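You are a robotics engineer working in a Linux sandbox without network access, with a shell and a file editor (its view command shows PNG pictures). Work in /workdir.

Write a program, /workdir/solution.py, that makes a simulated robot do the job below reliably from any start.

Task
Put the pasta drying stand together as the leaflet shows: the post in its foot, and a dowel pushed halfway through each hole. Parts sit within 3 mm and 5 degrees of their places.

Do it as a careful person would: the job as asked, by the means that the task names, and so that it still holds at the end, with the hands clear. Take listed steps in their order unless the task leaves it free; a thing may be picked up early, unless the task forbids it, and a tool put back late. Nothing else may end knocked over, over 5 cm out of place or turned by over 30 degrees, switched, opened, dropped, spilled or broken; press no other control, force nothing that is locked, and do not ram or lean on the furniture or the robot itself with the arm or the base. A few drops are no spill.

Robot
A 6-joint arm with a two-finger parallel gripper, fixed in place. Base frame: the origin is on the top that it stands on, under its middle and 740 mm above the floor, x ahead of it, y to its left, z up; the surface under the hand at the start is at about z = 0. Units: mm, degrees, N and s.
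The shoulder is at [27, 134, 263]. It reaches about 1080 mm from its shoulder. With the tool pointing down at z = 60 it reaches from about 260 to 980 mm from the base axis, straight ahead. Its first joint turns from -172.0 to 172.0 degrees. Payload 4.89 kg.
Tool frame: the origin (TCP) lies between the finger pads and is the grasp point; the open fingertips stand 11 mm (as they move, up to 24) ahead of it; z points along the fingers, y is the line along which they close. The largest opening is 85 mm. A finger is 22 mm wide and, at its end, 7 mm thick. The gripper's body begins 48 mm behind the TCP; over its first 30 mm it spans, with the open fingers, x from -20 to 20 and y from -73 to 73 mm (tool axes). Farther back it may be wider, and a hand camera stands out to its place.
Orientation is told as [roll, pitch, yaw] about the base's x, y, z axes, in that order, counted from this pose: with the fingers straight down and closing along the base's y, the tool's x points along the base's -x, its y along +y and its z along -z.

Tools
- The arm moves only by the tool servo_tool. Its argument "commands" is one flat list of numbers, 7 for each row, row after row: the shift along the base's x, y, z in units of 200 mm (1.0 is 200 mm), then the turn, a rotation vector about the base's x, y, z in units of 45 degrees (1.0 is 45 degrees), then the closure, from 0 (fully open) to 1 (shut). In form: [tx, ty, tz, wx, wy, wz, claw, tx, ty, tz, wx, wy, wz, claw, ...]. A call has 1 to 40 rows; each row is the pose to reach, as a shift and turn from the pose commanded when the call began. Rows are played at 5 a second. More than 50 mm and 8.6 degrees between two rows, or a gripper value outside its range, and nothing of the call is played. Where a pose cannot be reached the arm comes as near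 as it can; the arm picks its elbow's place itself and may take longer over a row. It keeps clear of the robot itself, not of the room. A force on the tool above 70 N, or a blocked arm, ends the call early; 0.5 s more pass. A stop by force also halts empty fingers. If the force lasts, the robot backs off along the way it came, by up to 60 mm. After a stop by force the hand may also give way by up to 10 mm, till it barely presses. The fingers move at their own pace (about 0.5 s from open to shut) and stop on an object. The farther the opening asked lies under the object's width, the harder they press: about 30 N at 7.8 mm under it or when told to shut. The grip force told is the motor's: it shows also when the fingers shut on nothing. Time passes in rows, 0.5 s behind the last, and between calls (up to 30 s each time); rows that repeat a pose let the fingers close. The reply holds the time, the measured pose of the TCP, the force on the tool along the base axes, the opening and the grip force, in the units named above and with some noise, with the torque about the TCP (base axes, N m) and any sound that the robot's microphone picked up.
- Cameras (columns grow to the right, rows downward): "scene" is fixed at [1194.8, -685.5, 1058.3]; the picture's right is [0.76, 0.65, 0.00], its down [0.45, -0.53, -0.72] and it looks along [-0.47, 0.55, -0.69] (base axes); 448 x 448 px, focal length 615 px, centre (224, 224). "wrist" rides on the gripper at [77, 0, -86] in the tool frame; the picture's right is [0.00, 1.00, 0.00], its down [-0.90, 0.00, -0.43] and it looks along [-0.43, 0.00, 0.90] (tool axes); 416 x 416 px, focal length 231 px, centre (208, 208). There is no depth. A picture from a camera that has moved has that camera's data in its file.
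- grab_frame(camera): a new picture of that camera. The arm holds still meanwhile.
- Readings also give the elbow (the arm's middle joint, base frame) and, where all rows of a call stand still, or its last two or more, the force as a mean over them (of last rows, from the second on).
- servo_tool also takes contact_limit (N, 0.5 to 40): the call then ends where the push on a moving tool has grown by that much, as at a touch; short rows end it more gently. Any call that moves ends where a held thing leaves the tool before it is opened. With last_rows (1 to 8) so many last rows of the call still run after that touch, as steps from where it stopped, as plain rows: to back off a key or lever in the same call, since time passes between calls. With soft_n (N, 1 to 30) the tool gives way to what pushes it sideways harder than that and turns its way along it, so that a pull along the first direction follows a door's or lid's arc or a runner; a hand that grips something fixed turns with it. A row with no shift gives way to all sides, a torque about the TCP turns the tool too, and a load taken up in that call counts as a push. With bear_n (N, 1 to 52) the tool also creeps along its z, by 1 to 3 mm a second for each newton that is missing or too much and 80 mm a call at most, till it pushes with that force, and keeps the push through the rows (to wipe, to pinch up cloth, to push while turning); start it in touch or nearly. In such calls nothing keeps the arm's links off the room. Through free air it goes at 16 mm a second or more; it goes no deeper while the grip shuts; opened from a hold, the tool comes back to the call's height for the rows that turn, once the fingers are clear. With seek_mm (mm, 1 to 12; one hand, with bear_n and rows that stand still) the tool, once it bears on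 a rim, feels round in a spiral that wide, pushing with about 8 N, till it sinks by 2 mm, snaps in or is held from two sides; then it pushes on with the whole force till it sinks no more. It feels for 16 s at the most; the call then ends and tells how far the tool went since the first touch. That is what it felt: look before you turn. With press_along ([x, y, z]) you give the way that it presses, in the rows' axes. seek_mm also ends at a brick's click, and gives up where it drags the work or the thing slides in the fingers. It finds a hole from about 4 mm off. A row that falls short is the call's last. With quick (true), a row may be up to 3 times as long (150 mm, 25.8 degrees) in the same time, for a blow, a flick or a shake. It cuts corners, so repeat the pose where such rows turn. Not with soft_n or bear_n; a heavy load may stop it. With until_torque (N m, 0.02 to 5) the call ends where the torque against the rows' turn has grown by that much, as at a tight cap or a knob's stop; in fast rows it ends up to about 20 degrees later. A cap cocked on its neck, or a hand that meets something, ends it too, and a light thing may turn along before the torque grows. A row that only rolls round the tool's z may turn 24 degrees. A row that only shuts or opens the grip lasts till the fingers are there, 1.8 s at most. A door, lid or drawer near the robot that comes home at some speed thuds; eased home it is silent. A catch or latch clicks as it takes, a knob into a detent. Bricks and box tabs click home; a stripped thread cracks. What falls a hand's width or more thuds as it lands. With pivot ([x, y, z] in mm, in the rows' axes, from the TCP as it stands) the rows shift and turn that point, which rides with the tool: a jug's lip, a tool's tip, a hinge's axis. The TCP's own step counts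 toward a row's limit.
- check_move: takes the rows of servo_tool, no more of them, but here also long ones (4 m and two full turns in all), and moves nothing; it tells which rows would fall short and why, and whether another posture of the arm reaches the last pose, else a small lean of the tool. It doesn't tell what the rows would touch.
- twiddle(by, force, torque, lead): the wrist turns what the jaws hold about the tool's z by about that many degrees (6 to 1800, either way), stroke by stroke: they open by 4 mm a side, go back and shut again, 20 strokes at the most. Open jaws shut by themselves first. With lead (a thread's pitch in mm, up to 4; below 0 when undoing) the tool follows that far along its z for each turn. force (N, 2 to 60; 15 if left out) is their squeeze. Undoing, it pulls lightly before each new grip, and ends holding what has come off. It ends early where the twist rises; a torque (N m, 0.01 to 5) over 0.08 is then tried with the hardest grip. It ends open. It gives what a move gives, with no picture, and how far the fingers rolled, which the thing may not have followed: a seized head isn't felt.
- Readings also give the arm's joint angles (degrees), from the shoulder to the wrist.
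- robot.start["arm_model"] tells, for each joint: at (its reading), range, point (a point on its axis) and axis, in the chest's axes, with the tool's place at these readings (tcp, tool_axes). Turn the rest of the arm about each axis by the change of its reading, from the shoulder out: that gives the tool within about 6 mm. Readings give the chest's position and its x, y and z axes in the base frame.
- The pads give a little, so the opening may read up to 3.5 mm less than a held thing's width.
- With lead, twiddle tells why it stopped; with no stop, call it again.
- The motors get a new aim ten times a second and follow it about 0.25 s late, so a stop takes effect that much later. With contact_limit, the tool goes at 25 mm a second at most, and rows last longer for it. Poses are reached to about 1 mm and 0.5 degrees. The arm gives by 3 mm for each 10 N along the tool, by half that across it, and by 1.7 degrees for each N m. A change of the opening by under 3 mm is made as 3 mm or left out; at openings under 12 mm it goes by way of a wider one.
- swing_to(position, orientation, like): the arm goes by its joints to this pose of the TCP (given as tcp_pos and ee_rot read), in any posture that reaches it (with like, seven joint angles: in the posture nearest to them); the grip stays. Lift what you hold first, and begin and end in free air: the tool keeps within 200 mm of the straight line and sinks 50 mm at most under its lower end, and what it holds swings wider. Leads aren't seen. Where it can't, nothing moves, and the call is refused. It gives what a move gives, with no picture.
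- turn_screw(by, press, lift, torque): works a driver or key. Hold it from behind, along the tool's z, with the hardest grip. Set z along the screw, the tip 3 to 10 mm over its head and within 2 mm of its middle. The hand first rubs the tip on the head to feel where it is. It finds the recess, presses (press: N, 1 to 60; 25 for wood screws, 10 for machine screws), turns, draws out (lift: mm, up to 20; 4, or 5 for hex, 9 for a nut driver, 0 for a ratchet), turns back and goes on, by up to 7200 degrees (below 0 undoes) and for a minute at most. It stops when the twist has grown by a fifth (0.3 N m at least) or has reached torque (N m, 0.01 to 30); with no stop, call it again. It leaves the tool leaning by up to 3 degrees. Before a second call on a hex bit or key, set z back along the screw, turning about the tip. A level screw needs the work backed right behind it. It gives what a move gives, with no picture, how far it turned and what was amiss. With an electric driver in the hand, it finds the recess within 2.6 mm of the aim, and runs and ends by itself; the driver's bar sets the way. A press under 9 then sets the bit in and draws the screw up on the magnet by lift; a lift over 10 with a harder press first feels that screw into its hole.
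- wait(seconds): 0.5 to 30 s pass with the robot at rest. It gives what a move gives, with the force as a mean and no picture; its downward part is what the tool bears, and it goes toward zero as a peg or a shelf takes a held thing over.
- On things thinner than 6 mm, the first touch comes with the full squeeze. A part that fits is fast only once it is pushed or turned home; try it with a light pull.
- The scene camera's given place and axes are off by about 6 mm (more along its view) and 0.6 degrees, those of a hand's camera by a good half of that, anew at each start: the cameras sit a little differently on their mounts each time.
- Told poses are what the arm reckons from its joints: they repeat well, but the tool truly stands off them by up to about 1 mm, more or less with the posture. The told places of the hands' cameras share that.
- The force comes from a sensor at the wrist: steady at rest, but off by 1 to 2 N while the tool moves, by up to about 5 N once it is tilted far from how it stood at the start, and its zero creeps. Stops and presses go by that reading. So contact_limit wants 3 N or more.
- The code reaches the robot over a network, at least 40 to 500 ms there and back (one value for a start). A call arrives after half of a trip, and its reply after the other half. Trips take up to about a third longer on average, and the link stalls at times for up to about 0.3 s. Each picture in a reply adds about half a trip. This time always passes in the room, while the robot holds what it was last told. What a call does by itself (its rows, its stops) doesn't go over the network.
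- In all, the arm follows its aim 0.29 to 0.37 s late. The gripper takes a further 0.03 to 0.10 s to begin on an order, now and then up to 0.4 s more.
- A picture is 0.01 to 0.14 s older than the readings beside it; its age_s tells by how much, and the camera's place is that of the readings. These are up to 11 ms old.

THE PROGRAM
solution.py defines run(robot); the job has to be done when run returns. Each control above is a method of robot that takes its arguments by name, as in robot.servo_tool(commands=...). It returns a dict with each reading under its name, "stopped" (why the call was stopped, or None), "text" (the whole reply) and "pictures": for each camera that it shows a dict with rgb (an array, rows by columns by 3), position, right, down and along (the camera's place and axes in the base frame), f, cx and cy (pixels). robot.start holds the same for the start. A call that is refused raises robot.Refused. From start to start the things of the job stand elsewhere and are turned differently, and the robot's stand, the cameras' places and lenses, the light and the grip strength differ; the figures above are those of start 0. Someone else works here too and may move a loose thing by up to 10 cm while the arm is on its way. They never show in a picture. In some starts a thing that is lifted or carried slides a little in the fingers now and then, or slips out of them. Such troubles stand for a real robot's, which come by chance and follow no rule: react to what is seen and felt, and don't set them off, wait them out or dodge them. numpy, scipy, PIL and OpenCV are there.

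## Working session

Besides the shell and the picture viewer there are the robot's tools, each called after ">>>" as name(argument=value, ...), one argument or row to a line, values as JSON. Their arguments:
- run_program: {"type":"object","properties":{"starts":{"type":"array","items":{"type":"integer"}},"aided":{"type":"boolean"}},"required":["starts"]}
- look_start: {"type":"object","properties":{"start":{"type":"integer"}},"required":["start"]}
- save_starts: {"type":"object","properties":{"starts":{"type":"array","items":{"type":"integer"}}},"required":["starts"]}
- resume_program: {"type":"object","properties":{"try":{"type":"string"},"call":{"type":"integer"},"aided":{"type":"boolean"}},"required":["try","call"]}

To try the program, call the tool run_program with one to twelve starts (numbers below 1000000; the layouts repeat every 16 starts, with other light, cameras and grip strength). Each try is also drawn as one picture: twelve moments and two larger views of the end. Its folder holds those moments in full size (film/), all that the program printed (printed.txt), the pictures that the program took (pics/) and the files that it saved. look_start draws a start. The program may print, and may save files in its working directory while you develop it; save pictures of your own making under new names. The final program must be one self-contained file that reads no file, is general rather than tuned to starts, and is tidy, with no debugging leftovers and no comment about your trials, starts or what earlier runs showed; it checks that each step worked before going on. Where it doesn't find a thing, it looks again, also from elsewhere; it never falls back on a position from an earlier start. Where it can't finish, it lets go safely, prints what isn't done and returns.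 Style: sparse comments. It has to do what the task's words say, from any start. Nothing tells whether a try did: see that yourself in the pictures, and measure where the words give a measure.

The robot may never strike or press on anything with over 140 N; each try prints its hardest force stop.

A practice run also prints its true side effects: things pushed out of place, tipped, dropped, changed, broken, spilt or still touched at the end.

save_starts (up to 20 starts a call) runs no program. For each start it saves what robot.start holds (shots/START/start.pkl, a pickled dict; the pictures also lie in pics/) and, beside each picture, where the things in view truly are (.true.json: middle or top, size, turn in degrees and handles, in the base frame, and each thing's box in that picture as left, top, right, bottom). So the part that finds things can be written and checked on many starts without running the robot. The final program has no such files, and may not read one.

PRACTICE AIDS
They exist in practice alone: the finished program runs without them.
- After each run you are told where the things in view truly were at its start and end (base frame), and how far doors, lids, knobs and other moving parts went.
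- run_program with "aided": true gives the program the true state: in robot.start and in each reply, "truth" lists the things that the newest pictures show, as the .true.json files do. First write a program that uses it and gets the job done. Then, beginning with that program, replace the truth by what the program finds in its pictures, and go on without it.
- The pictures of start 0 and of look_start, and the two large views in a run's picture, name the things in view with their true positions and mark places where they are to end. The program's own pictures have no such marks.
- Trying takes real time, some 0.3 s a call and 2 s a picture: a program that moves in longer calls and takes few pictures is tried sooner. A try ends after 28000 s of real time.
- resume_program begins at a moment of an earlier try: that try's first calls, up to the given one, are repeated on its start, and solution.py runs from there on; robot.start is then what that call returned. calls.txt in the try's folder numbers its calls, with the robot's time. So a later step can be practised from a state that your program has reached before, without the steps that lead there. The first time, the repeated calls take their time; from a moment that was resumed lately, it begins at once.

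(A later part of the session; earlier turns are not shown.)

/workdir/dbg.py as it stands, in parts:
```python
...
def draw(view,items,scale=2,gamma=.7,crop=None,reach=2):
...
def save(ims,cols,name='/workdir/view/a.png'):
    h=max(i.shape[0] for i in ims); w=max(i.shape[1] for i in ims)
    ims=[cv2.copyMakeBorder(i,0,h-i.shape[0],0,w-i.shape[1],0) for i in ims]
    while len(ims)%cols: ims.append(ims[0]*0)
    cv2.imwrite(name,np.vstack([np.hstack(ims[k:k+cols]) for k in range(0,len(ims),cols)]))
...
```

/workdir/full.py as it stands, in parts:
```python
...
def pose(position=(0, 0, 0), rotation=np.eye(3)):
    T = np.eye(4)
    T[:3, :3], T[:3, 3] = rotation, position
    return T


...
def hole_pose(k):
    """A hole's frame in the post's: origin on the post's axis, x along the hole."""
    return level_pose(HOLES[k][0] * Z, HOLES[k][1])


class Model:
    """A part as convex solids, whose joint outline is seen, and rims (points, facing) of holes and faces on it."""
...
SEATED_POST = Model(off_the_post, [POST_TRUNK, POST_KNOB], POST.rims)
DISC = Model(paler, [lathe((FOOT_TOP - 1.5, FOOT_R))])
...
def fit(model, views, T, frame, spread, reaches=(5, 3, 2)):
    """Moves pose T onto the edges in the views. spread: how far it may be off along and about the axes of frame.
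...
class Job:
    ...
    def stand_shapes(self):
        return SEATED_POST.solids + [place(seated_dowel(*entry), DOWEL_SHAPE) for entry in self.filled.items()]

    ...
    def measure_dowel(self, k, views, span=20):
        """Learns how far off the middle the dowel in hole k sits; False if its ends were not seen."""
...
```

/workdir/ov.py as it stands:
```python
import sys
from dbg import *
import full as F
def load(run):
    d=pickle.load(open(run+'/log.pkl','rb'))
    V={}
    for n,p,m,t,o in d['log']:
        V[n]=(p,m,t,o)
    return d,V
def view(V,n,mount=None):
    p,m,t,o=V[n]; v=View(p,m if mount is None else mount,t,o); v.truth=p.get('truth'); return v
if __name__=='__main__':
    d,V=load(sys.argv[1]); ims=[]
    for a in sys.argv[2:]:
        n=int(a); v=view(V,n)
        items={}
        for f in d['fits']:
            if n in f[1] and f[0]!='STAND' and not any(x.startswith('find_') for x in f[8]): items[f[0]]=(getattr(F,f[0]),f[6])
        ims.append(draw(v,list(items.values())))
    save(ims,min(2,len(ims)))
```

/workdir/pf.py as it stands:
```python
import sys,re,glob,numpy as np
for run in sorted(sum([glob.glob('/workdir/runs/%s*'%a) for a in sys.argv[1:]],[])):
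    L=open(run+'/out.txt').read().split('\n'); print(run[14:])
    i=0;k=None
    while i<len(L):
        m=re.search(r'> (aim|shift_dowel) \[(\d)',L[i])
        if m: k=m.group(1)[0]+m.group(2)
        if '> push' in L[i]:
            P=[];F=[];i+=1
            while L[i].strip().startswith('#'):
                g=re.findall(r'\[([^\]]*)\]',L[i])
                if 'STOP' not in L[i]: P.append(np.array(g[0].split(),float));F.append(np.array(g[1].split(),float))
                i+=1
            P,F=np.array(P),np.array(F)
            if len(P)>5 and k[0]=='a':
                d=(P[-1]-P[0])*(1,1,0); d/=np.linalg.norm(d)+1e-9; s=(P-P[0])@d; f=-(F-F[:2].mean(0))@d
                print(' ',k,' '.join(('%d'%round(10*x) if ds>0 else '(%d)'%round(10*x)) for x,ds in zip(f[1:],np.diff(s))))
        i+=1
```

```bash
cd /workdir && grep -n "> insert_dowel\|> push\|> aim \|!!\|> check_stand\|> shift" runs/030_start120/out.txt | head -80 | cut -c1-120; cat runs/030_start120/printed.txt | head -20
```

```text
189:  > check_stand [0, 3] #157 534s
195:  > insert_dowel [0] #162 544s
209:    > aim [0, 0, 0] #174 571s
213:    > check_stand [0] #178 596s
217:    > aim [0, 0, 0] #181 602s
221:    > check_stand [0] #183 608s
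225:    > aim [0, 0, 0] #186 614s
229:    > check_stand [0] #188 620s
233:    > aim [0, 0, 0] #191 626s
237:    > check_stand [0] #193 631s
241:    > aim [0, 0, 0] #196 638s
245:    > check_stand [0] #198 644s
249:    > aim [0, 0, 0] #201 651s
253:    > check_stand [0] #203 656s
257:    !! the dowel did not go into the hole
258:  !! the dowel did not go into the hole
262:  > insert_dowel [0] #212 692s
276:    > aim [0, 180, -24] #223 717s
280:    > check_stand [0] #226 732s
284:    > aim [0, 0, 0] #229 740s
288:    > check_stand [0] #231 752s
292:    > aim [0, 0, 0] #234 760s
296:    > check_stand [0] #236 766s
300:    > aim [0, 0, 0] #239 771s
304:    > check_stand [0] #241 776s
308:    > aim [0, 180, -24] #244 782s
312:    > check_stand [0] #246 793s
316:    > aim [0, 0, 0] #249 801s
320:    > check_stand [0] #251 813s
324:    !! the dowel did not go into the hole
325:  !! the dowel did not go into the hole
329:  > insert_dowel [0] #258 833s
343:    > aim [0, 180, -24] #268 855s
347:    > check_stand [0] #271 869s
351:    > aim [0, 180, -24] #274 877s
355:    > check_stand [0] #276 883s
359:    > aim [0, 180, -24] #279 891s
363:    > check_stand [0] #281 899s
367:    > aim [0, 180, -24] #284 909s
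371:    > check_stand [0] #286 917s
389:    > aim [0, 180, -24] #289 927s
393:    > check_stand [0] #291 934s
397:    > aim [0, 180, -24] #294 948s
401:    > check_stand [0] #296 958s
405:    !! the dowel did not go into the hole
406:  !! the dowel did not go into the hole
410:  > insert_dowel [0] #303 981s
424:    > aim [0, 180, -24] #314 1007s
428:    > check_stand [0] #317 1022s
432:    > aim [0, 0, 0] #320 1031s
436:    > check_stand [0] #322 1042s
440:    > aim [0, 180, -24] #325 1051s
444:    > check_stand [0] #327 1061s
448:    > aim [0, 0, 0] #330 1071s
452:    > check_stand [0] #332 1079s
456:    > aim [0, 0, 12] #335 1089s
460:    > check_stand [0] #337 1097s
464:    > aim [0, 180, -24] #340 1105s
468:    > check_stand [0] #342 1113s
486:    !! the dowel did not go into the hole
487:  !! the dowel did not go into the hole
491:  > insert_dowel [0] #349 1141s
505:    > aim [0, 0, 0] #361 1169s
509:    > push [0, -24, 130.0] #368 1218s
530:      > check_stand [0] #385 1256s
538:    > shift_dowel [0] #389 1266s
545:      > push [0, np.float64(127.25), 130.0] #394 1281s
554:      > check_stand [0] #400 1292s
563:  > insert_dowel [1] #403 1297s
577:    > aim [1, 0, 0] #415 1323s
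581:    > check_stand [1] #419 1348s
586:    > aim [1, 0, 0] #422 1356s
590:    > check_stand [1] #424 1363s
595:    > aim [1, 0, 0] #427 1371s
599:    > check_stand [1] #429 1378s
604:    > aim [1, 0, 0] #432 1387s
608:    > check_stand [1] #434 1394s
613:    > aim [1, 0, 0] #437 1403s
617:    > check_stand [1] #439 1410s
622:    > aim [1, 0, 0] #442 1418s
dowel 1: the dowel did not go into the hole
dowel 1: the dowel did not go into the hole
dowel 1: the dowel did not go into the hole
dowel 1: the dowel did not go into the hole
dowel 2: the dowel did not go into the hole
dowel 3: the dowel did not go into the hole
dowel 3: the dowel did not go into the hole
dowel 4: the dowel did not go into the hole
dowel 4: the dowel did not go into the hole
dowel 4: the dowel did not go into the hole
ABORTED
real time 2294 s, cpu 111 s
```

```bash
cd /workdir && sed -n 640,720p runs/030_start120/out.txt | cut -c1-220
```

```text
          = [ 131.5 -841.3   21. ] ((0, 0), 35) draw [0. 0. 2.]
        find_dowels [455] 
        > plan_dowel [1] #455 1464s
        > plan_dowel [1] #455 1464s
          = [ 136. -294.   21.] ((0, 0), 130) draw [  -0.6 -100.     2. ]
        find_dowels [457] [ 183.6 -295.    21. ]ERR [ 0.6 -1.  -0. ] yaw | [ 136.  -294.4   21. ]ERR [-0.  -0.4 -0. ] yaw
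        > plan_dowel [1] #457 1469s
          = [ 136.  -294.4   21. ] ((0, 12), 130) draw [  -0.7 -100.     2. ]
      fit DOWEL_SIDES [461] share 0.86 moved [0.  0.1 0.2] [ 0.   0.  -0.2] ERR [-0.1 -0.3  0.2] yaw -0.9/89.4 true 90.0 tilt 90.0 true 9
      > take [10.0] #461 1477s
        #462 [ 129.7 -363.3   66.1] F [ 0.3 -0.3  0.8] w 23.9 T [-0.08, 0.05, 0.04]
        #463 [ 133.8 -348.7   34.6] F [ 0.4 -0.5  0.5] w 23.9 T [0.02, 0.04, 0.05]
        #464 [ 133.8 -348.7   34.8] F [-0.  -0.3  0.9] w 10.1 T [0.11, -0.04, 0.04]
        #465 [ 133.  -448.6  109.3] F [ 0.  -0.7  0.6] w 10.1 T [0.08, 0.03, 0.03]
    > aim [1, 0, 12] #465 1488s
      > look_at_held_dowel [] #467 1493s
        fit HELD_DOWEL [467] share 0.89 moved [-0.   0.3  0.7] [ 0.1 -0.1 -0. ] ERR [0.  0.1 0.9] yaw -143.2/117.5 true 118.0 tilt 92.0 true 13
      fit SEATED_POST [467] share 0.00 moved [-0.  0. -0.] [0. 0. 0.] ERR [ 0.1  0.4 -0.5] yaw 87.6/160.1 true -92.0 tilt 0.3 true 0
    > push [12, -24, 130.0] #468 1495s
      #469 [ 104.4 -736.9  172.3] F [-0.4 -0.8  0.4] w 10.1 T [0.08, -0.12, -0.06]
      #470 [ 104.4 -736.9  172.3] F [-0.4 -0.8  0.4] w 10.1 T [0.11, -0.08, -0.07]
      #471 [ 100.1 -728.2  172.3] F [-0.1 -1.  -0.1] w 10.1 T [0.19, -0.05, -0.08]
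      #472 [  94.6 -719.5  171.7] F [ 0.1 -0.7 -0.3] w 10.1 T [0.17, 0.01, -0.05]
      #473 [  90.9 -710.   171.4] F [-0.4 -1.3 -0.1] w 10.1 T [0.18, -0.05, -0.1]
      #474 [  85.8 -701.5  170.9] F [-0.6 -0.7 -0.1] w 10.1 T [0.13, -0.11, -0.07]
      #475 [  81.  -692.2  170.8] F [ 0.1 -1.3 -0.6] w 10.1 T [0.18, -0.03, -0.07]
      #476 [  73.9 -678.2  169.3] F [-0.8 -0.9  0.1] w 10.1 T [0.17, -0.11, -0.07]
      #477 [  66.5 -664.5  168.9] F [-0.6 -1.2 -0.5] w 10.1 T [0.15, -0.15, -0.1]
      #478 [  58.8 -650.2  168.5] F [ 0.  -0.7 -0.5] w 10.1 T [0.13, -0.02, -0.05]
      #479 [  51.7 -636.4  167.3] F [-0.1 -0.1 -0. ] w 10.1 T [-0.04, -0.07, 0.0]
      #480 [  44.5 -621.6  166.8] F [-0.8 -0.1  0.5] w 10.1 T [-0.01, -0.15, -0.04]
      #481 [  37.8 -608.8  167.8] F [ 0.8 -4.4  3. ] w 10.1 T [0.09, -0.08, -0.02]
      #482 [  34.3 -602.5  167.3] F [ 1.3 -4.3  4.8] w 10.1 T [0.1, -0.16, -0.05]
      #483 [  31.  -597.1  166.5] F [ 1.9 -4.5  4. ] w 10.1 T [0.13, -0.11, -0.08]
      #484 [  32.9 -599.6  164.5] F [ 0.1 -1.3 -1.3] w 10.1 T [0.14, -0.08, -0.07]
      = 130.0
    > leave_dowel [1, 0, np.float64(130.0)] #484 1532s
      > release [24.0] #484 1532s
  > centre_dowel [1] #486 1534s
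    > check_dowel [1] #486 1534s
      > check_stand [1] #486 1534s
        fit DISC [489] share 0.94 moved [-9.1 17.9 -0. ] [-0. -0.  0.] ERR [ 0.3 -0.5 -0.3] yaw -2.3/91.6 true -92.0 tilt 0.0 true 0
        fit DISC [489] share 1.00 moved [-0.1  0.  -0. ] [-0.  0.  0.] ERR [ 0.2 -0.5 -0.3] yaw -2.3/91.6 true -92.0 tilt 0.0 true 0
        fit SEATED_POST [489] share 0.87 moved [-0.2  0.   0. ] [-0.1 -0.3 -0. ] ERR [-0.8 -0.2 -0.5] yaw 87.6/158.6 true -92.0 tilt 0.4 true 0
        fit STAND [489] share 0.82 moved [ 0.6 -0.  -0. ] [0.  0.  0.1] ERR [-0.1 -0.3 -0.5] yaw 87.7/157.7 true -92.0 tilt 0.3 true 0
      > measure_dowel [1] #489 1539s
        fit DOWEL_SIDES [489] share 0.61 moved [-0. -0. -0.] [ 0.  -0.   0.1] ERR [-9.1 18.8  0.6] yaw -22.3/117.8 true 117.0 tilt 90.3 true 9
        = {0: 1.0, 1: -19.8}
    > shift_dowel [1] #489 1539s
      > grip_in_place [24.0] #489 1539s
        #490 [  13.  -555.4  441.1] F [ 0.3 -0.5 -0.6] w 23.6 T [0.16, 0.01, -0.05]
        #491 [  56.7 -649.3  209.4] F [-0.2 -0.6  0.3] w 23.6 T [0.1, -0.04, -0.01]
        #492 [  48.2 -632.9  163.1] F [-0.4 -0.2 -0.7] w 23.6 T [0.09, -0.06, 0.0]
        #493 [  48.2 -632.9  163.2] F [-0.4 -0.2 -0.5] w 9.5 T [0.07, -0.05, 0.03]
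      > push [0, np.float64(110.25), 130.0] #493 1548s
        #494 [  48.2 -632.9  163.2] F [-0.4 -0.4 -0.4] w 9.5 T [0.11, -0.03, 0.04]
        #495 [  47.6 -632.3  169.7] F [ 0.2 -0.5 -0.2] w 9.5 T [0.04, 0.04, 0.0]
        #496 [  40.3 -617.7  169.3] F [-0.2 -1.  -0.3] w 9.5 T [0.16, -0.08, -0.03]
        #497 [  36.3 -610.2  169. ] F [ 0.7 -0.3 -0. ] w 9.5 T [0.05, 0.06, 0.02]
        #498 [  39.1 -614.9  166. ] F [ 0.1 -0.6 -0.1] w 9.5 T [0.09, -0.04, -0.01]
        = 130.0
      > leave_dowel [1, 0, np.float64(130.0)] #498 1560s
        > release [24.0] #498 1560s
    > check_dowel [1] #500 1562s
      > check_stand [1] #500 1562s
        fit DISC [503] share 1.00 moved [-0.1  0.  -0. ] [-0.  0. -0.] ERR [ 0.1 -0.5 -0.3] yaw -2.3/91.3 true -92.0 tilt 0.0 true 0
        fit DISC [503] share 1.00 moved [-0.1  0.  -0. ] [-0.  0. -0.] ERR [ 0.1 -0.5 -0.3] yaw -2.3/91.3 true -92.0 tilt 0.0 true 0
        fit SEATED_POST [503] share 0.92 moved [-0.2 -0.   0. ] [-0.1 -0.2  0. ] ERR [-0.7  0.8 -0.5] yaw 87.7/153.8 true -92.0 tilt 0.3 true 0
        fit STAND [503] share 0.93 moved [ 0.8 -0.1 -0. ] [ 0.   0.  -0.1] ERR [ 0.3  0.6 -0.5] yaw 87.5/151.8 true -92.0 tilt 0.2 true 0
      > measure_dowel [1] #503 1568s
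        fit DOWEL_SIDES [503] share 0.82 moved [-0.  -0.1 -0. ] [-0.  -0.   0.1] ERR [-0.7  0.7 -0.4] yaw -28.0/117.6 true 118.0 tilt 90.2 true 9
        = {0: 1.0, 1: -0.2}
> fill_hole [2] #503 1568s
  > insert_dowel [2] #503 1568s
    > take_dowel [2] #503 1568s
      > locate_dowel [2] #503 1568s
        > plan_dowel [2] #504 1569s
          = [  84.8 -839.2   21. ] ((0, 0), 35) draw [0. 0. 2.]
        find_dowels [506] [  39.7 -838.2   21. ]ERR [-0.3 -1.2  0. ] yaw | [ 131.7 -841.3   21. ]ERR [ 0.7 -2.3  0. ] yaw | [  84.9 -838.9   21. ]ERR [-0.1 -0.9  0. ] yaw
        > plan_dowel [2] #506 1575s
          = [  84.9 -838.9   21. ] ((0, 0), 35) draw [0. 0. 2.]
```

```bash
cd /workdir && grep -n "> push" runs/030_start120/out.txt; awk 'NR>=900' runs/030_start120/out.txt | grep -A26 -m1 -B6 "> push \[.*-24" | cut -c1-200; ls runs/030_start120 runs/030_start120/film
```

```text
509:    > push [0, -24, 130.0] #368 1218s
545:      > push [0, np.float64(127.25), 130.0] #394 1281s
658:    > push [12, -24, 130.0] #468 1495s
694:      > push [0, np.float64(110.25), 130.0] #493 1548s
886:    > push [0, -24, 130.0] #613 1873s
923:      > push [0, np.float64(116.0), 130.0] #639 1931s
runs/030_start120:
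calls.txt
film
film.png
log.pkl
out.txt
pics
printed.txt
solution.py

runs/030_start120/film:
00_0s.png
01_53s.png
02_94s.png
03_180s.png
04_307s.png
05_440s.png
06_671s.png
07_887s.png
08_1101s.png
09_1356s.png
10_1585s.png
11_1921s.png
```

```bash
cd /workdir && for r in runs/02[5-9]_* runs/030_*; do echo $r $(grep -o "> aim \[[^]]*\]" $r/out.txt | sed 's/> aim //' | uniq | tr -d ' ' | tr '\n' ' ' | cut -c1-200); done; python pf.py 027 028 029 | cut -c1-120
```

```text
runs/025_start71 [0,0,0]
runs/025_start73 [0,180,12] [1,180,0]
runs/025_start78 [0,180,0] [1,180,0] [2,0,0] [3,180,0] [4,0,0]
runs/025_start82 [0,0,0] [0,0,24] [0,0,0] [0,0,24] [0,0,-24] [0,0,24] [0,0,12] [0,0,24] [0,0,0] [0,0,-12] [0,0,12] [0,0,-24] [0,0,0] [0,0,-24] [0,0,24] [0,0,-24]
runs/026_start0
runs/027_start80 [0,0,12]
runs/027_start87 [0,180,0]
runs/027_start90 [0,0,0]
runs/027_start98 [0,0,0]
runs/028_start80 [0,0,12] [1,180,24] [2,180,0] [3,180,0] [4,180,0] [5,180,0]
runs/028_start87 [0,0,0] [1,0,0] [1,0,24] [1,0,0] [2,0,0]
runs/028_start90 [0,0,0] [1,180,0] [2,180,0] [3,180,0] [4,180,0] [5,180,-12]
runs/028_start98 [0,0,0] [1,0,0] [2,0,0] [3,0,0]
runs/029_start103 [0,0,0] [1,180,0]
runs/029_start106 [0,0,0] [1,180,0] [2,180,0] [3,180,0] [4,0,0] [5,180,-12]
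runs/029_start110 [0,180,0] [1,180,0] [2,180,0] [3,180,0] [4,0,0] [5,180,-24]
runs/029_start114 [0,0,0] [1,0,24] [2,0,0] [2,180,12] [3,0,0]
runs/030_start119 [0,0,0] [1,0,0] [1,0,24] [2,180,-12] [3,180,0] [4,0,0] [5,180,0]
runs/030_start120 [0,0,0] [0,180,-24] [0,0,0] [0,180,-24] [0,0,0] [0,180,-24] [0,0,0] [0,180,-24] [0,0,0] [0,0,12] [0,180,-24] [0,0,0] [1,0,0] [1,0,12] [2,0,0] [2,0,24] [2,0,0] [2,0,-24] [2,0,0] [2,0,-12] [2,0,0] [3,0,
runs/030_start122 [0,180,0] [1,0,0] [2,0,0] [3,0,0] [4,0,0] [5,0,-12]
runs/030_start130 [0,180,0] [1,180,0] [2,180,0] [3,180,0] [4,0,0] [5,0,0]
027_start80
  a0 1 -4 -1 -4 -1 -2 -2 -4 -3 -2 -2 -4 (-7)
027_start87
  a0 2 -7 -1 -2 1 -3 5 -6 -3 -2 (-12)
027_start90
  a0 1 -4 -1 -1 -3 5 3 0 -3 5 0 4 (-3)
027_start98
  a0 0 3 11 -1 2 2 (-3)
028_start80
  a0 0 2 0 -1 -1 5 1 0 1 1 1 2 (-4)
  a1 -1 -3 -1 0 -1 -1 -3 -2 -3 -3 14 (-27) -4 2 2 (-5)
  a2 0 1 6 2 5 5 (-2)
  a3 0 3 -1 1 0 -2 0 1 1 3 (-3)
  a4 0 3 1 6 3 0 3 3 3 3 3 1 3 (-5)
  a5 0 2 -3 3 -3 1 2 -1 2 1 1 11 0 (-4)
028_start87
  a0 0 3 3 7 6 7 7 8 4 5 (-7)
  a1 1 6 -1 15 (-21) 15 (-13) 16 (-24) 2 0 11 (-4)
  a2 -1 4 0 0 1 4 (-5)
028_start90
  a0 3 2 -1 0 6 -1 -1 2 -1 0 2 1 (0)
  a1 0 2 3 2 -1 -2 0 4 0 6 2 5 4 (-3)
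  a2 -1 -1 0 2 -1 -2 4 -1 0 0 5 4 4 (-7)
  a3 -1 -6 8 10 7 7 6 9 10 6 7 6 16 (-4) -6 (-5)
  a4 1 4 3 1 2 0 1 4 5 5 -2 5 3 (-2)
  a5 3 1 1 3 -3 2 3 4 -1 0 3 4 3 (2)
028_start98
  a0 3 1 3 1 0 4 (-1)
  a1 0 4 8 9 7 5 10 9 11 6 11 14 (-21) 7 10 (-3)
  a2 1 -6 1 9 1 0 (-4)
  a3 1 0 14 21 (-20) 12 11 11 (-5)
029_start103
  a0 1 0 10 15 (-19) 16 (-21) 15 (-19) 10 12 7 11 6 6 14 (-3) 8 (-3)
029_start106
  a0 1 3 1 1 4 -3 5 0 -2 -3 -1 -1 (1)
  a1 -1 7 0 -1 6 4 -1 3 3 5 5 6 4 (-2)
  a2 0 -2 0 0 5 0 6 1 2 1 2 9 2 (-5)
  a3 0 5 9 6 10 9 14 (-21) 8 9 11 8 16 (-18) 16 (-23) 13 (-20) 12 15 (-18) 19 (-22)
  a4 -1 8 3 6 6 3 2 2 7 0 13 1 5 (-1)
  a5 1 4 1 -4 0 1 1 4 7 1 -3 1 1 (-4)
029_start110
  a0 0 2 1 2 0 1 -1 -3 3 6 (-4)
  a1 0 4 3 1 0 1 2 1 2 0 (-4)
  a2 1 0 0 0 0 2 0 -3 -2 -2 (-7)
  a3 -2 -1 -1 0 -2 1 2 -1 -3 -3 -1 0 0 (-7)
  a4 -1 2 5 2 6 3 3 1 0 3 3 3 2 (-20)
  a5 1 0 0 4 1 0 -2 1 4 -1 3 3 4 (-9)
029_start114
  a0 1 4 -1 -3 -6 1 (-6)
  a1 -1 2 10 12 10 12 10 9 11 12 5 13 11 (-3)
  a2 -1 -2 -2 -3 -1 0 -3 1 -1 0 (-8)grep: runs/026_start0/out.txt: No such file or directory
```

```bash
cd /workdir && sed -n 880,912p runs/030_start120/out.txt | cut -c1-200; grep -n "^#\?48[0-4]\|^62[4-8]" runs/030_start120/calls.txt | cut -c1-200; head -3 runs/030_start120/calls.txt; python - <<'E'
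import pickle,numpy as np
d=pickle.load(open('runs/030_start120/log.pkl','rb'))
for n,p,m,t,o in d['log']:
    if n in (467,489):
        for x in p['truth']: print(n,x['name'],x['centre'],x.get('yaw'),x.get('tilt'),x.get('size'))
E
```

```text
      fit SEATED_POST [610] share 0.79 moved [-0.3 -0.2 -0. ] [-0.3 -0.3  0.1] ERR [-0.5  1.  -0.5] yaw 87.6/138.9 true -92.0 tilt 0.4 true 0
      fit STAND [610] share 0.84 moved [ 0.7  0.  -0. ] [ 0.   0.  -0.2] ERR [ 0.3  1.  -0.6] yaw 87.5/135.4 true -92.0 tilt 0.4 true 0
    > aim [2, 0, 0] #610 1864s
      > look_at_held_dowel [] #612 1871s
        fit HELD_DOWEL [612] share 0.93 moved [-0.  0. -0.] [-0.  0.  0.] ERR [-0.7 -0.1  0.1] yaw -27.7/147.5 true 148.0 tilt 92.3 true 8
      fit SEATED_POST [612] share 0.00 moved [0. 0. 0.] [0. 0. 0.] ERR [ 0.3  1.  -0.6] yaw 87.5/135.4 true -92.0 tilt 0.4 true 0
    > push [0, -24, 130.0] #613 1873s
      #614 [ 174.  -647.2  198.3] F [-0.5 -0.7  0.4] w 10.1 T [0.08, -0.12, -0.05]
      #615 [ 174.  -647.2  198.3] F [-0.5 -0.7  0.3] w 10.1 T [0.12, -0.12, -0.06]
      #616 [ 165.7 -642.   198.2] F [-0.  -0.1 -0.6] w 10.1 T [0.08, -0.01, -0.04]
      #617 [ 157.1 -636.1  198.1] F [ 0.4 -0.9 -0.3] w 10.1 T [0.17, 0.08, -0.05]
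      #618 [ 148.3 -631.1  197.8] F [ 0.4 -0.8  0.8] w 10.1 T [0.14, 0.07, -0.02]
      #619 [ 140.1 -625.4  197.2] F [ 0.1 -0.5 -0.5] w 10.1 T [0.1, -0.01, -0.02]
      #620 [ 132.2 -620.6  196.2] F [ 0.  -0.9 -1.3] w 10.1 T [0.09, -0.15, -0.07]
      #621 [ 117.9 -611.8  195.3] F [-0.2 -0.6 -0.8] w 10.1 T [0.11, 0.0, -0.06]
      #622 [ 104.5 -603.2  194.3] F [-0.1 -0.2 -0.2] w 10.1 T [0.07, 0.02, -0.03]
      #623 [  91.3 -594.3  193.4] F [-0.2 -1.   0.2] w 10.1 T [0.23, -0.01, -0.07]
      #624 [  78.4 -585.8  192.6] F [-0.2 -0.9 -0.2] w 10.1 T [0.12, -0.06, -0.03]
      #625 [  65.5 -578.3  194. ] F [ 3.8 -2.1  4.5] w 10.1 T [0.13, -0.04, -0.09]
      #626 [  60.3 -573.5  193.8] F [ 2.9 -2.6  4.5] w 10.1 T [0.11, -0.04, -0.03]
      #627 [  55.3 -571.1  193.1] F [ 3.6 -3.   5.2] w 10.1 T [0.05, -0.2, -0.05]
      #628 [  48.1 -566.2  194.3] F [ 0.8 -1.4  3. ] w 10.1 T [0.12, 0.12, 0.0]
      #629 [  39.3 -560.2  193.5] F [-0.  -1.1 -0.2] w 10.1 T [0.15, -0.03, -0.03]
      #630 [  44.3 -564.3  191.3] F [ 0.  -0.1 -2.8] w 10.1 T [-0.11, -0.21, 0.0]
      = 130.0
    > leave_dowel [2, 0, np.float64(130.0)] #630 1913s
      > release [24.0] #630 1913s
  > centre_dowel [2] #632 1916s
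    > check_dowel [2] #632 1916s
      > check_stand [2] #632 1916s
        fit DISC [635] share 0.89 moved [-16.8   8.9  -0. ] [-0. -0. -0.] ERR [ 0.2 -0.8 -0.3] yaw -2.3/90.2 true -92.0 tilt 0.0 true 0
        fit DISC [635] share 1.00 moved [-0.1 -0.  -0. ] [-0.  0. -0.] ERR [ 0.2 -0.8 -0.3] yaw -2.3/90.2 true -92.0 tilt 0.0 true 0
        fit SEATED_POST [635] share 0.83 moved [-0.1 -0.   0. ] [-0.1 -0.3  0.1] ERR [-0.6 -0.7 -0.5] yaw 87.5/165.1 true -92.0 tilt 0.3 true 0
480:480 1256.5 s servo_tool
481:481 1258.0 s servo_tool
482:482 1259.7 s servo_tool
483:483 1261.4 s servo_tool
484:484 1262.9 s servo_tool
624:624 1587.6 s servo_tool
625:625 1589.3 s servo_tool
626:626 1591.0 s servo_tool
627:627 1592.7 s servo_tool
628:628 1594.4 s servo_tool
1 0.1 s grab_frame
2 1.5 s servo_tool
3 3.4 s servo_tool
467 round foot [5.0, -554.0, 14.0] -92.0 0 [169.0, 169.0, 28.0]
467 drilled post [5.0, -554.0, 148.0] -92.0 0 [34.0, 34.0, 285.0]
467 dowel [131.0, -839.0, 21.0] 88.0 9 [260.0, 10.0, 10.0]
467 dowel [85.0, -838.0, 21.0] 88.0 9 [260.0, 10.0, 10.0]
467 dowel [40.0, -837.0, 21.0] 88.0 9 [260.0, 10.0, 10.0]
467 dowel [182.0, -294.0, 21.0] 89.0 9 [260.0, 10.0, 10.0]
467 dowel [93.0, -722.0, 152.0] 118.0 13 [260.0, 10.0, 10.0]
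467 dowel [6.0, -553.0, 128.0] 88.0 9 [260.0, 10.0, 10.0]
467 dowel rest [85.0, -838.0, 11.0] 88.0 0 [180.0, 124.0, 22.0]
467 leaflet [-198.0, -654.0, 133.0] 90.0 0 [420.0, 193.0, 265.0]
489 round foot [-3.0, -535.0, 14.0] -92.0 0 [169.0, 169.0, 28.0]
489 drilled post [-3.0, -535.0, 148.0] -92.0 0 [34.0, 34.0, 285.0]
489 dowel [131.0, -839.0, 21.0] 88.0 9 [260.0, 10.0, 10.0]
489 dowel [85.0, -838.0, 21.0] 88.0 9 [260.0, 10.0, 10.0]
489 dowel [40.0, -837.0, 21.0] 88.0 9 [260.0, 10.0, 10.0]
489 dowel [182.0, -294.0, 21.0] 89.0 9 [260.0, 10.0, 10.0]
489 dowel [6.0, -554.0, 151.0] 117.0 9 [260.0, 10.0, 10.0]
489 dowel [-3.0, -535.0, 128.0] 88.0 9 [260.0, 10.0, 10.0]
489 leaflet [-198.0, -654.0, 133.0] 90.0 0 [420.0, 193.0, 265.0]
```

```bash
cd /workdir && cat t_meas.py; cat t_e.py | head -60; cat dbg.py | head -40
```

```text
from ov import *
from types import SimpleNamespace
import time
run=sys.argv[1]; d,V=load(run)
for f in d['fits']:
    if f[0]=='SEATED_POST' and 'check_stand' in f[8]:
        vs=[view(V,n) for n in f[1]]; tr=vs[-1].truth
        post0=f[2]; foot=np.array([x for x in tr if x['name']=='round foot'][0]['centre'],float)
        po=[x for x in tr if x['name']=='drilled post'][0]
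        true={}
        for x in tr:
            if x['name']=='dowel' and x['centre'][2]>100:
                k=int(round((x['centre'][2]-127)/24)); true[k]=(np.array(x['centre'])-foot)@(post0@hole_pose(k))[:3,0]*1
        true={k:float((np.array(x['centre'])-foot)[:2]@(post0@hole_pose(k))[:2,0]) for x in tr if x['name']=='dowel' and x['centre'][2]>100 for k in [int(round((x['centre'][2]-127)/24))]}
        if not true: continue
        J=Job.__new__(Job); J.room=SimpleNamespace(); J.filled={k:(0 if abs(o)<10 else o+2) for k,o in true.items()}
        t=time.time()
        post,s0=fit(SEATED_POST,vs,post0,f[3],f[4],(7,4,2))
        post,s=fit(Model(off_a_dowel,J.stand_shapes()),vs,post,f[3],f[4],(5,3,2)); J.post=post
        ok=[J.measure_dowel(k,vs) for k in sorted(true)]
        print(f[1],'share %.2f %.2f tilt %.2f'%(s0,s,J.tilt()),' '.join('%5.1f/%5.1f%s'%(J.filled[k],true[k],' ' if o else '!') for k,o in zip(sorted(true),ok)),'%.1fs'%(time.time()-t))
from ov import *
def ends(run,n,scale=2):
    d,V=load(run); v=view(V,n)
    fs=[f for f in d['fits'] if f[0]=='DOWEL' and n in f[1] and 'measure_dowel' in f[8]]
    return draw(v,[(DOWEL,f[6]) for f in fs[-1:]],scale=scale,gamma=1,crop=(60,0,360,300))
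if __name__=='__main__':
    save([ends('runs/'+a.split(':')[0],int(a.split(':')[1])) for a in sys.argv[1:]],3)
from full import *
import pickle
np.set_printoptions(precision=2,suppress=True,linewidth=220)
def draw(view,items,scale=2,gamma=.7,crop=None,reach=2):
    im=cv2.resize((255*(view.rgb[...,::-1]/255)**gamma).astype(np.uint8),None,fx=scale,fy=scale,interpolation=cv2.INTER_CUBIC)
    cs,_=cv2.findContours(cv2.resize(view.clear,None,fx=scale,fy=scale,interpolation=cv2.INTER_NEAREST),cv2.RETR_LIST,cv2.CHAIN_APPROX_SIMPLE); cv2.drawContours(im,cs,-1,(255,255,0),1)
    for m,T in items:
        P,uv,n,g=m.edges(view,T,reach); q=view.pixels(place(T,P))
        for a,b,ok in zip(q,uv,g):
            a=tuple(np.round((a+.5)*scale-.5).astype(int)); b=tuple(np.round((b+.5)*scale-.5).astype(int))
            cv2.line(im,a,b,(0,0,255) if ok else (0,0,0),1); cv2.circle(im,a,1,(0,255,0) if ok else (255,0,0),-1)
    if crop: im=im[int(crop[1]*scale):int(crop[3]*scale),int(crop[0]*scale):int(crop[2]*scale)]
    return im
def save(ims,cols,name='/workdir/view/a.png'):
    h=max(i.shape[0] for i in ims); w=max(i.shape[1] for i in ims)
    ims=[cv2.copyMakeBorder(i,0,h-i.shape[0],0,w-i.shape[1],0) for i in ims]
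    while len(ims)%cols: ims.append(ims[0]*0)
    cv2.imwrite(name,np.vstack([np.hstack(ims[k:k+cols]) for k in range(0,len(ims),cols)]))
def logview(l,mount): return View(l[2],mount,tool_pose(l[1]),l[1]['grip_width'])
def show(T): return np.r_[T[:3,3],azimuth(T[:3,0]),azimuth(T[:3,2]),np.degrees(np.arccos(T[2,2]))]
```

```bash
cd /workdir && cat ov.py && cat > t_off.py <<'E'
from ov import *
from types import SimpleNamespace
import time,glob
rng=np.random.default_rng(0)
def cases(runs):
    for run in sorted(sum([glob.glob('/workdir/runs/%s*'%a) for a in runs],[])):
        try: d,V=load(run)
        except Exception: continue
        done=set()
        for i,f in enumerate(d['fits']):
            if f[0]=='SEATED_POST' and 'check_stand' in f[8] and tuple(f[1]) not in done:
                done.add(tuple(f[1]))
                vs=[view(V,n) for n in f[1]]; tr=vs[-1].truth
                if not tr or vs[0].opening<60: continue
                post0=f[2]
                try: foot=np.array([x for x in tr if x['name']=='round foot'][0]['centre'],float)
                except IndexError: continue
                true={k:float((np.array(x['centre'])-foot)[:2]@(post0@hole_pose(k))[:2,0]) for x in tr if x['name']=='dowel' and x['centre'][2]>100 for k in [int(round((x['centre'][2]-127)/24))] if 0<=k<6}
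                if true: yield run[14:],vs,post0,f[3],true,foot
def variant(name,J,vs,post0,pivot):
    stand=Model(off_a_dowel,J.stand_shapes())
    if name=='disc': 
        return fit(stand,vs,post0,pivot,(0.01,0.01,0.01,0.01,0.01,1),(5,3,2))[0]
    post,s0=fit(SEATED_POST,vs,post0,pivot,(0.3,0.3,0.3,0.5,0.5,1),(7,4,2))
    if name=='now': return fit(stand,vs,post,pivot,(0.3,0.3,0.1,0.05,0.05,1),(5,3,2))[0]
    if name=='yaw': return fit(stand,vs,post,pivot,(0.01,0.01,0.01,0.01,0.01,1),(5,3,2))[0]
if __name__=='__main__':
    names=['now','yaw','disc']; R=[]
    for run,vs,post0,pivot,true,foot in cases(sys.argv[1:]):
        guess={k:o+rng.normal(0,1.2) for k,o in true.items()}
        res={}
        for name in names:
            J=Job.__new__(Job); J.room=SimpleNamespace(); J.filled=dict(guess)
            J.post=variant(name,J,vs,post0,pivot)
            ks=[k for k in sorted(true) if abs(true[k])<8 and (len(vs)>1 or k==max(true))]
            res[name]=[(J.filled[k]-true[k] if ok else np.nan) for k in ks for ok in [J.measure_dowel(k,vs)]]
        for j,k in enumerate(ks): R.append((run,len(vs),k,[res[n][j] for n in names]))
    pickle.dump(R,open('off.pkl','wb'))
    for nv in (1,2):
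        E=np.array([r[3] for r in R if r[1]==nv]); print(nv,len(E),'rms',np.sqrt(np.nanmean(E**2,0)),'max',np.nanmax(np.abs(E),0),'nan',np.isnan(E).sum(0))
    for run in sorted({r[0] for r in R}):
        E=np.array([r[3] for r in R if r[0]==run]); print(run,len(E),np.sqrt(np.nanmean(E**2,0)))
E
time python t_off.py 028 029 030
```

```text
import sys
from dbg import *
import full as F
def load(run):
    d=pickle.load(open(run+'/log.pkl','rb'))
    V={}
    for n,p,m,t,o in d['log']:
        V[n]=(p,m,t,o)
    return d,V
def view(V,n,mount=None):
    p,m,t,o=V[n]; v=View(p,m if mount is None else mount,t,o); v.truth=p.get('truth'); return v
if __name__=='__main__':
    d,V=load(sys.argv[1]); ims=[]
    for a in sys.argv[2:]:
        n=int(a); v=view(V,n)
        items={}
        for f in d['fits']:
            if n in f[1] and f[0]!='STAND' and not any(x.startswith('find_') for x in f[8]): items[f[0]]=(getattr(F,f[0]),f[6])
        ims.append(draw(v,list(items.values())))
    save(ims,min(2,len(ims)))
1 120 rms [0.8  0.61 0.83] max [1.77 2.2  2.34] nan [0 1 3]
2 116 rms [0.78 0.5  0.52] max [2.14 1.24 1.36] nan [0 0 0]
028_start80 33 [0.82 0.6  1.02]
028_start87 2 [0.45 0.37 0.26]
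028_start90 30 [0.65 0.63 0.46]
028_start98 6 [0.19 0.44 0.73]
029_start106 27 [0.67 0.74 0.7 ]
029_start110 28 [0.59 0.4  0.51]
029_start114 4 [0.7  0.69 1.01]
030_start119 48 [0.94 0.55 0.65]
030_start120 4 [0.74 0.67 0.64]
030_start122 30 [0.89 0.51 0.73]
030_start130 24 [0.92 0.35 0.52]
real	0m57.855s
user	0m54.347s
sys	0m0.472s
```

```bash
cd /workdir && cat offs.py; for r in runs/030_*; do python offs.py $r; done 2>&1 | cut -c1-200 | head -80
```

```text
import sys,pickle,numpy as np
d=pickle.load(open(sys.argv[1]+'/log.pkl','rb')); last=None; foot=None
for n,p,m,t,o in d['log']:
    tr=p.get('truth') or []
    f=[x for x in tr if x['name']=='round foot']; po=[x for x in tr if x['name']=='drilled post']
    if f: foot=np.array(f[0]['centre'][:2],float)
    if foot is None: continue
    s='foot %s'%foot+(' post %s tilt %s'%(np.array(po[0]['centre'][:2])-foot,po[0]['tilt']) if po else '')
    for x in sorted([x for x in tr if x['name']=='dowel' and x['centre'][2]>100 and np.linalg.norm(x['centre'][:2]-foot)<125],key=lambda x:x['centre'][2]):
        u=np.array([np.cos(np.radians(x['yaw'])),np.sin(np.radians(x['yaw']))])
        s+=' | z%d %.1f'%(x['centre'][2],(x['centre'][:2]-foot)@u)
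    if s!=last: print(n,s)
    last=s
1 foot [555.  16.] post [-107. -217.] tilt 90
49 foot [555.  16.] post [252.  -8.] tilt 90
58 foot [555.  16.] post [147.  35.] tilt 90
60 foot [555.  16.] post [-2.  0.] tilt 0
67 foot [555.  16.] post [0. 0.] tilt 0
96 foot [555.  16.] post [0. 0.] tilt 0 | z125 -99.6
115 foot [555.  16.] post [0. 0.] tilt 0 | z128 1.0
147 foot [557.  15.] post [0. 0.] tilt 0 | z128 1.0 | z149 -101.9
166 foot [557.  15.] post [0. 0.] tilt 0 | z128 1.9 | z152 2.1
180 foot [557.  15.] post [0. 0.] tilt 0 | z128 1.0 | z152 1.4
212 foot [557.  15.] post [ 0. -1.] tilt 0 | z128 1.9 | z152 2.8 | z175 -44.1
228 foot [557.  15.] post [0. 0.] tilt 0 | z128 1.9 | z152 2.8 | z176 0.7
241 foot [557.  15.] post [0. 0.] tilt 0 | z128 1.9 | z152 2.8 | z176 -1.9
274 foot [557.  15.] post [0. 0.] tilt 0 | z128 1.0 | z152 2.1 | z176 -4.1 | z200 1.9
297 foot [557.  15.] post [0. 0.] tilt 0 | z128 1.0 | z152 2.1 | z176 -5.1 | z200 1.9
320 foot [557.  15.] post [ 0. -1.] tilt 0 | z128 1.9 | z152 2.1 | z176 -2.2 | z200 -6.6 | z224 -2.1
334 foot [557.  15.] post [ 0. -1.] tilt 0 | z128 1.9 | z152 2.1 | z176 -2.2 | z200 -5.4 | z224 0.7
369 foot [557.  15.] post [0. 0.] tilt 0 | z128 1.0 | z152 1.4 | z176 -2.9 | z200 -4.1 | z224 -4.2 | z248 0.0
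391 foot [557.  15.] post [0. 0.] tilt 0 | z128 -1.9 | z152 1.4 | z176 -2.9 | z200 -4.1 | z224 -4.2 | z248 0.0
404 foot [557.  15.] post [0. 0.] tilt 0 | z128 0.0 | z152 1.4 | z176 -3.1 | z200 -4.1 | z224 -4.2 | z248 0.0
421 foot [557.  15.] post [0. 0.] tilt 0 | z128 0.0 | z152 0.0 | z176 -3.1 | z200 -4.4 | z224 -4.2 | z248 1.0
437 foot [557.  15.] post [0. 0.] tilt 0 | z128 -0.3 | z152 -0.7 | z176 -1.0 | z200 -5.4 | z224 -3.6 | z248 1.2
453 foot [557.  15.] post [0. 0.] tilt 0 | z128 0.0 | z152 -0.7 | z176 -1.0 | z200 1.2 | z224 -2.8 | z248 2.2
470 foot [557.  15.] post [0. 0.] tilt 0 | z128 0.0 | z152 -0.7 | z176 -1.2 | z200 1.0 | z224 0.0 | z248 1.9
491 foot [557.  15.] post [0. 0.] tilt 0 | z128 0.0 | z152 0.0 | z176 -2.2 | z200 1.9 | z224 0.0 | z248 -1.9
513 foot [557.  14.] post [0. 1.] tilt 0 | z128 -1.0 | z152 -0.7 | z176 0.2 | z200 2.2 | z224 -0.7 | z248 -2.2
1 foot [   5. -553.] post [262. 209.] tilt 90
51 foot [   5. -553.] post [124.   3.] tilt 43
54 foot [   5. -553.] post [ 0. -2.] tilt 1
76 foot [   5. -553.] post [ 0. -1.] tilt 2
98 foot [   5. -553.] post [   2. -179.] tilt 43
100 foot [   5. -553.] post [0. 0.] tilt 1
122 foot [   5. -553.] post [0. 1.] tilt 4
144 foot [   5. -553.] post [  50. -171.] tilt 46
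146 foot [   5. -553.] post [ 0. -1.] tilt 0
160 foot [   5. -554.] post [0. 1.] tilt 0
389 foot [   5. -554.] post [0. 1.] tilt 0 | z128 -2.0
403 foot [   5. -554.] post [0. 0.] tilt 0 | z128 1.0
489 foot [  -3. -535.] post [0. 0.] tilt 0 | z128 0.0 | z151 -21.0
503 foot [  -3. -535.] post [ 0. -1.] tilt 0 | z128 0.0 | z152 -1.4
635 foot [ -19. -525.] post [0. 0.] tilt 0 | z128 0.0 | z152 -1.4 | z176 -15.3
649 foot [ -19. -525.] post [0. 0.] tilt 0 | z128 0.0 | z152 -0.9 | z176 0.0
1 foot [ 537. -108.] post [149.  78.] tilt 90
59 foot [ 537. -108.] post [146.  43.] tilt 103
61 foot [ 537. -108.] post [0. 1.] tilt 0
68 foot [ 537. -108.] post [0. 0.] tilt 0
106 foot [ 537. -108.] post [0. 0.] tilt 0 | z128 1.1
140 foot [ 537. -108.] post [0. 0.] tilt 0 | z128 2.1 | z152 -1.4
173 foot [ 537. -108.] post [0. 0.] tilt 0 | z128 1.0 | z152 -1.4 | z176 0.0
210 foot [ 537. -108.] post [0. 0.] tilt 0 | z128 1.1 | z152 -1.4 | z176 0.9 | z200 -0.1
246 foot [ 537. -108.] post [0. 0.] tilt 0 | z128 1.0 | z152 -1.4 | z176 0.0 | z200 0.0 | z224 0.0
280 foot [ 537. -108.] post [0. 0.] tilt 0 | z128 1.0 | z152 -1.4 | z176 0.0 | z200 -0.1 | z224 5.0 | z248 0.0
302 foot [ 537. -108.] post [0. 0.] tilt 0 | z128 1.1 | z152 -1.4 | z176 0.0 | z200 0.0 | z224 -0.6 | z248 -1.3
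315 foot [ 537. -108.] post [0. 0.] tilt 0 | z128 1.0 | z152 -1.4 | z176 0.0 | z200 -0.1 | z224 2.2 | z248 -0.9
329 foot [ 537. -108.] post [-1.  0.] tilt 0 | z128 1.0 | z152 -0.8 | z176 0.0 | z200 -0.1 | z224 0.8 | z248 -0.9
350 foot [ 537. -107.] post [ 0. -1.] tilt 0 | z128 1.1 | z152 -1.4 | z176 0.0 | z200 3.0 | z224 1.6 | z248 -1.3
1 foot [ 112. -574.] post [-215.  160.] tilt 90
43 foot [ 112. -574.] post [-133.  -92.] tilt 70
46 foot [ 112. -574.] post [-1.  0.] tilt 1
61 foot [ 111. -572.] post [0. 0.] tilt 0
92 foot [ 111. -572.] post [-1.  0.] tilt 0 | z125 100.0
111 foot [ 111. -572.] post [-1.  0.] tilt 0 | z128 0.0
139 foot [ 111. -572.] post [0. 0.] tilt 0 | z128 0.0 | z149 100.2
158 foot [ 111. -572.] post [0. 0.] tilt 0 | z128 1.0 | z152 -0.9
189 foot [ 111. -572.] post [0. 0.] tilt 0 | z128 1.0 | z152 0.5 | z175 -44.9
205 foot [ 111. -572.] post [0. 0.] tilt 0 | z128 1.0 | z152 0.5 | z176 0.8
233 foot [ 111. -572.] post [0. 0.] tilt 0 | z128 1.0 | z152 0.5 | z176 -0.9 | z197 98.0
252 foot [ 111. -572.] post [0. 0.] tilt 0 | z128 1.0 | z152 0.0 | z176 -0.8 | z200 -2.0
265 foot [ 111. -572.] post [0. 0.] tilt 0 | z128 1.0 | z152 0.5 | z176 -0.8 | z200 0.0
291 foot [ 111. -572.] post [0. 0.] tilt 0 | z128 -0.0 | z152 0.5 | z176 -0.8 | z200 0.0
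318 foot [ 111. -572.] post [0. 0.] tilt 0 | z128 -0.0 | z152 0.5 | z176 -0.8 | z200 -1.0 | z221 -98.0
341 foot [ 103. -555.] post [0. 0.] tilt 0 | z128 0.0 | z152 -0.9 | z176 0.0 | z200 -2.0 | z224 3.6
354 foot [ 103. -555.] post [0. 0.] tilt 0 | z128 1.0 | z152 0.0 | z176 0.0 | z200 -2.0 | z224 -0.9
390 foot [ 103. -555.] post [0. 0.] tilt 0 | z128 1.0 | z152 0.9 | z176 -0.5 | z200 -3.0 | z224 -9.4 | z248 -1.4
412 foot [ 103. -555.] post [0. 0.] tilt 0 | z128 1.0 | z152 0.9 | z176 -0.5 | z200 -1.0 | z224 -8.5 | z248 -1.4
428 foot [ 103. -555.] post [0. 0.] tilt 0 | z128 1.0 | z152 0.0 | z176 -0.5 | z200 -2.0 | z224 -0.5 | z248 -2.2
```

```bash
cd /workdir && cat > t_aimv.py <<'E'
from ov import *
import glob
ims=[]
for a in sys.argv[1:]:
    run,i=a.split(':'); d,V=load(glob.glob('/workdir/runs/'+run)[0])
    fs=[f for f in d['fits'] if f[0]=='SEATED_POST' and 'aim' in f[8]]
    f=fs[int(i)]; v=view(V,f[1][0])
    foot=pose(np.append(f[3][:2,3],0))
    ims.append(draw(v,[(DISC,foot),(SEATED_POST,f[6])],scale=1.25,gamma=.8))
save(ims,3)
E
python t_aimv.py 030_start120:0 030_start120:24 030_start120:31 030_start130:0 030_start130:2 030_start122:5
```

```text
(no output)
```

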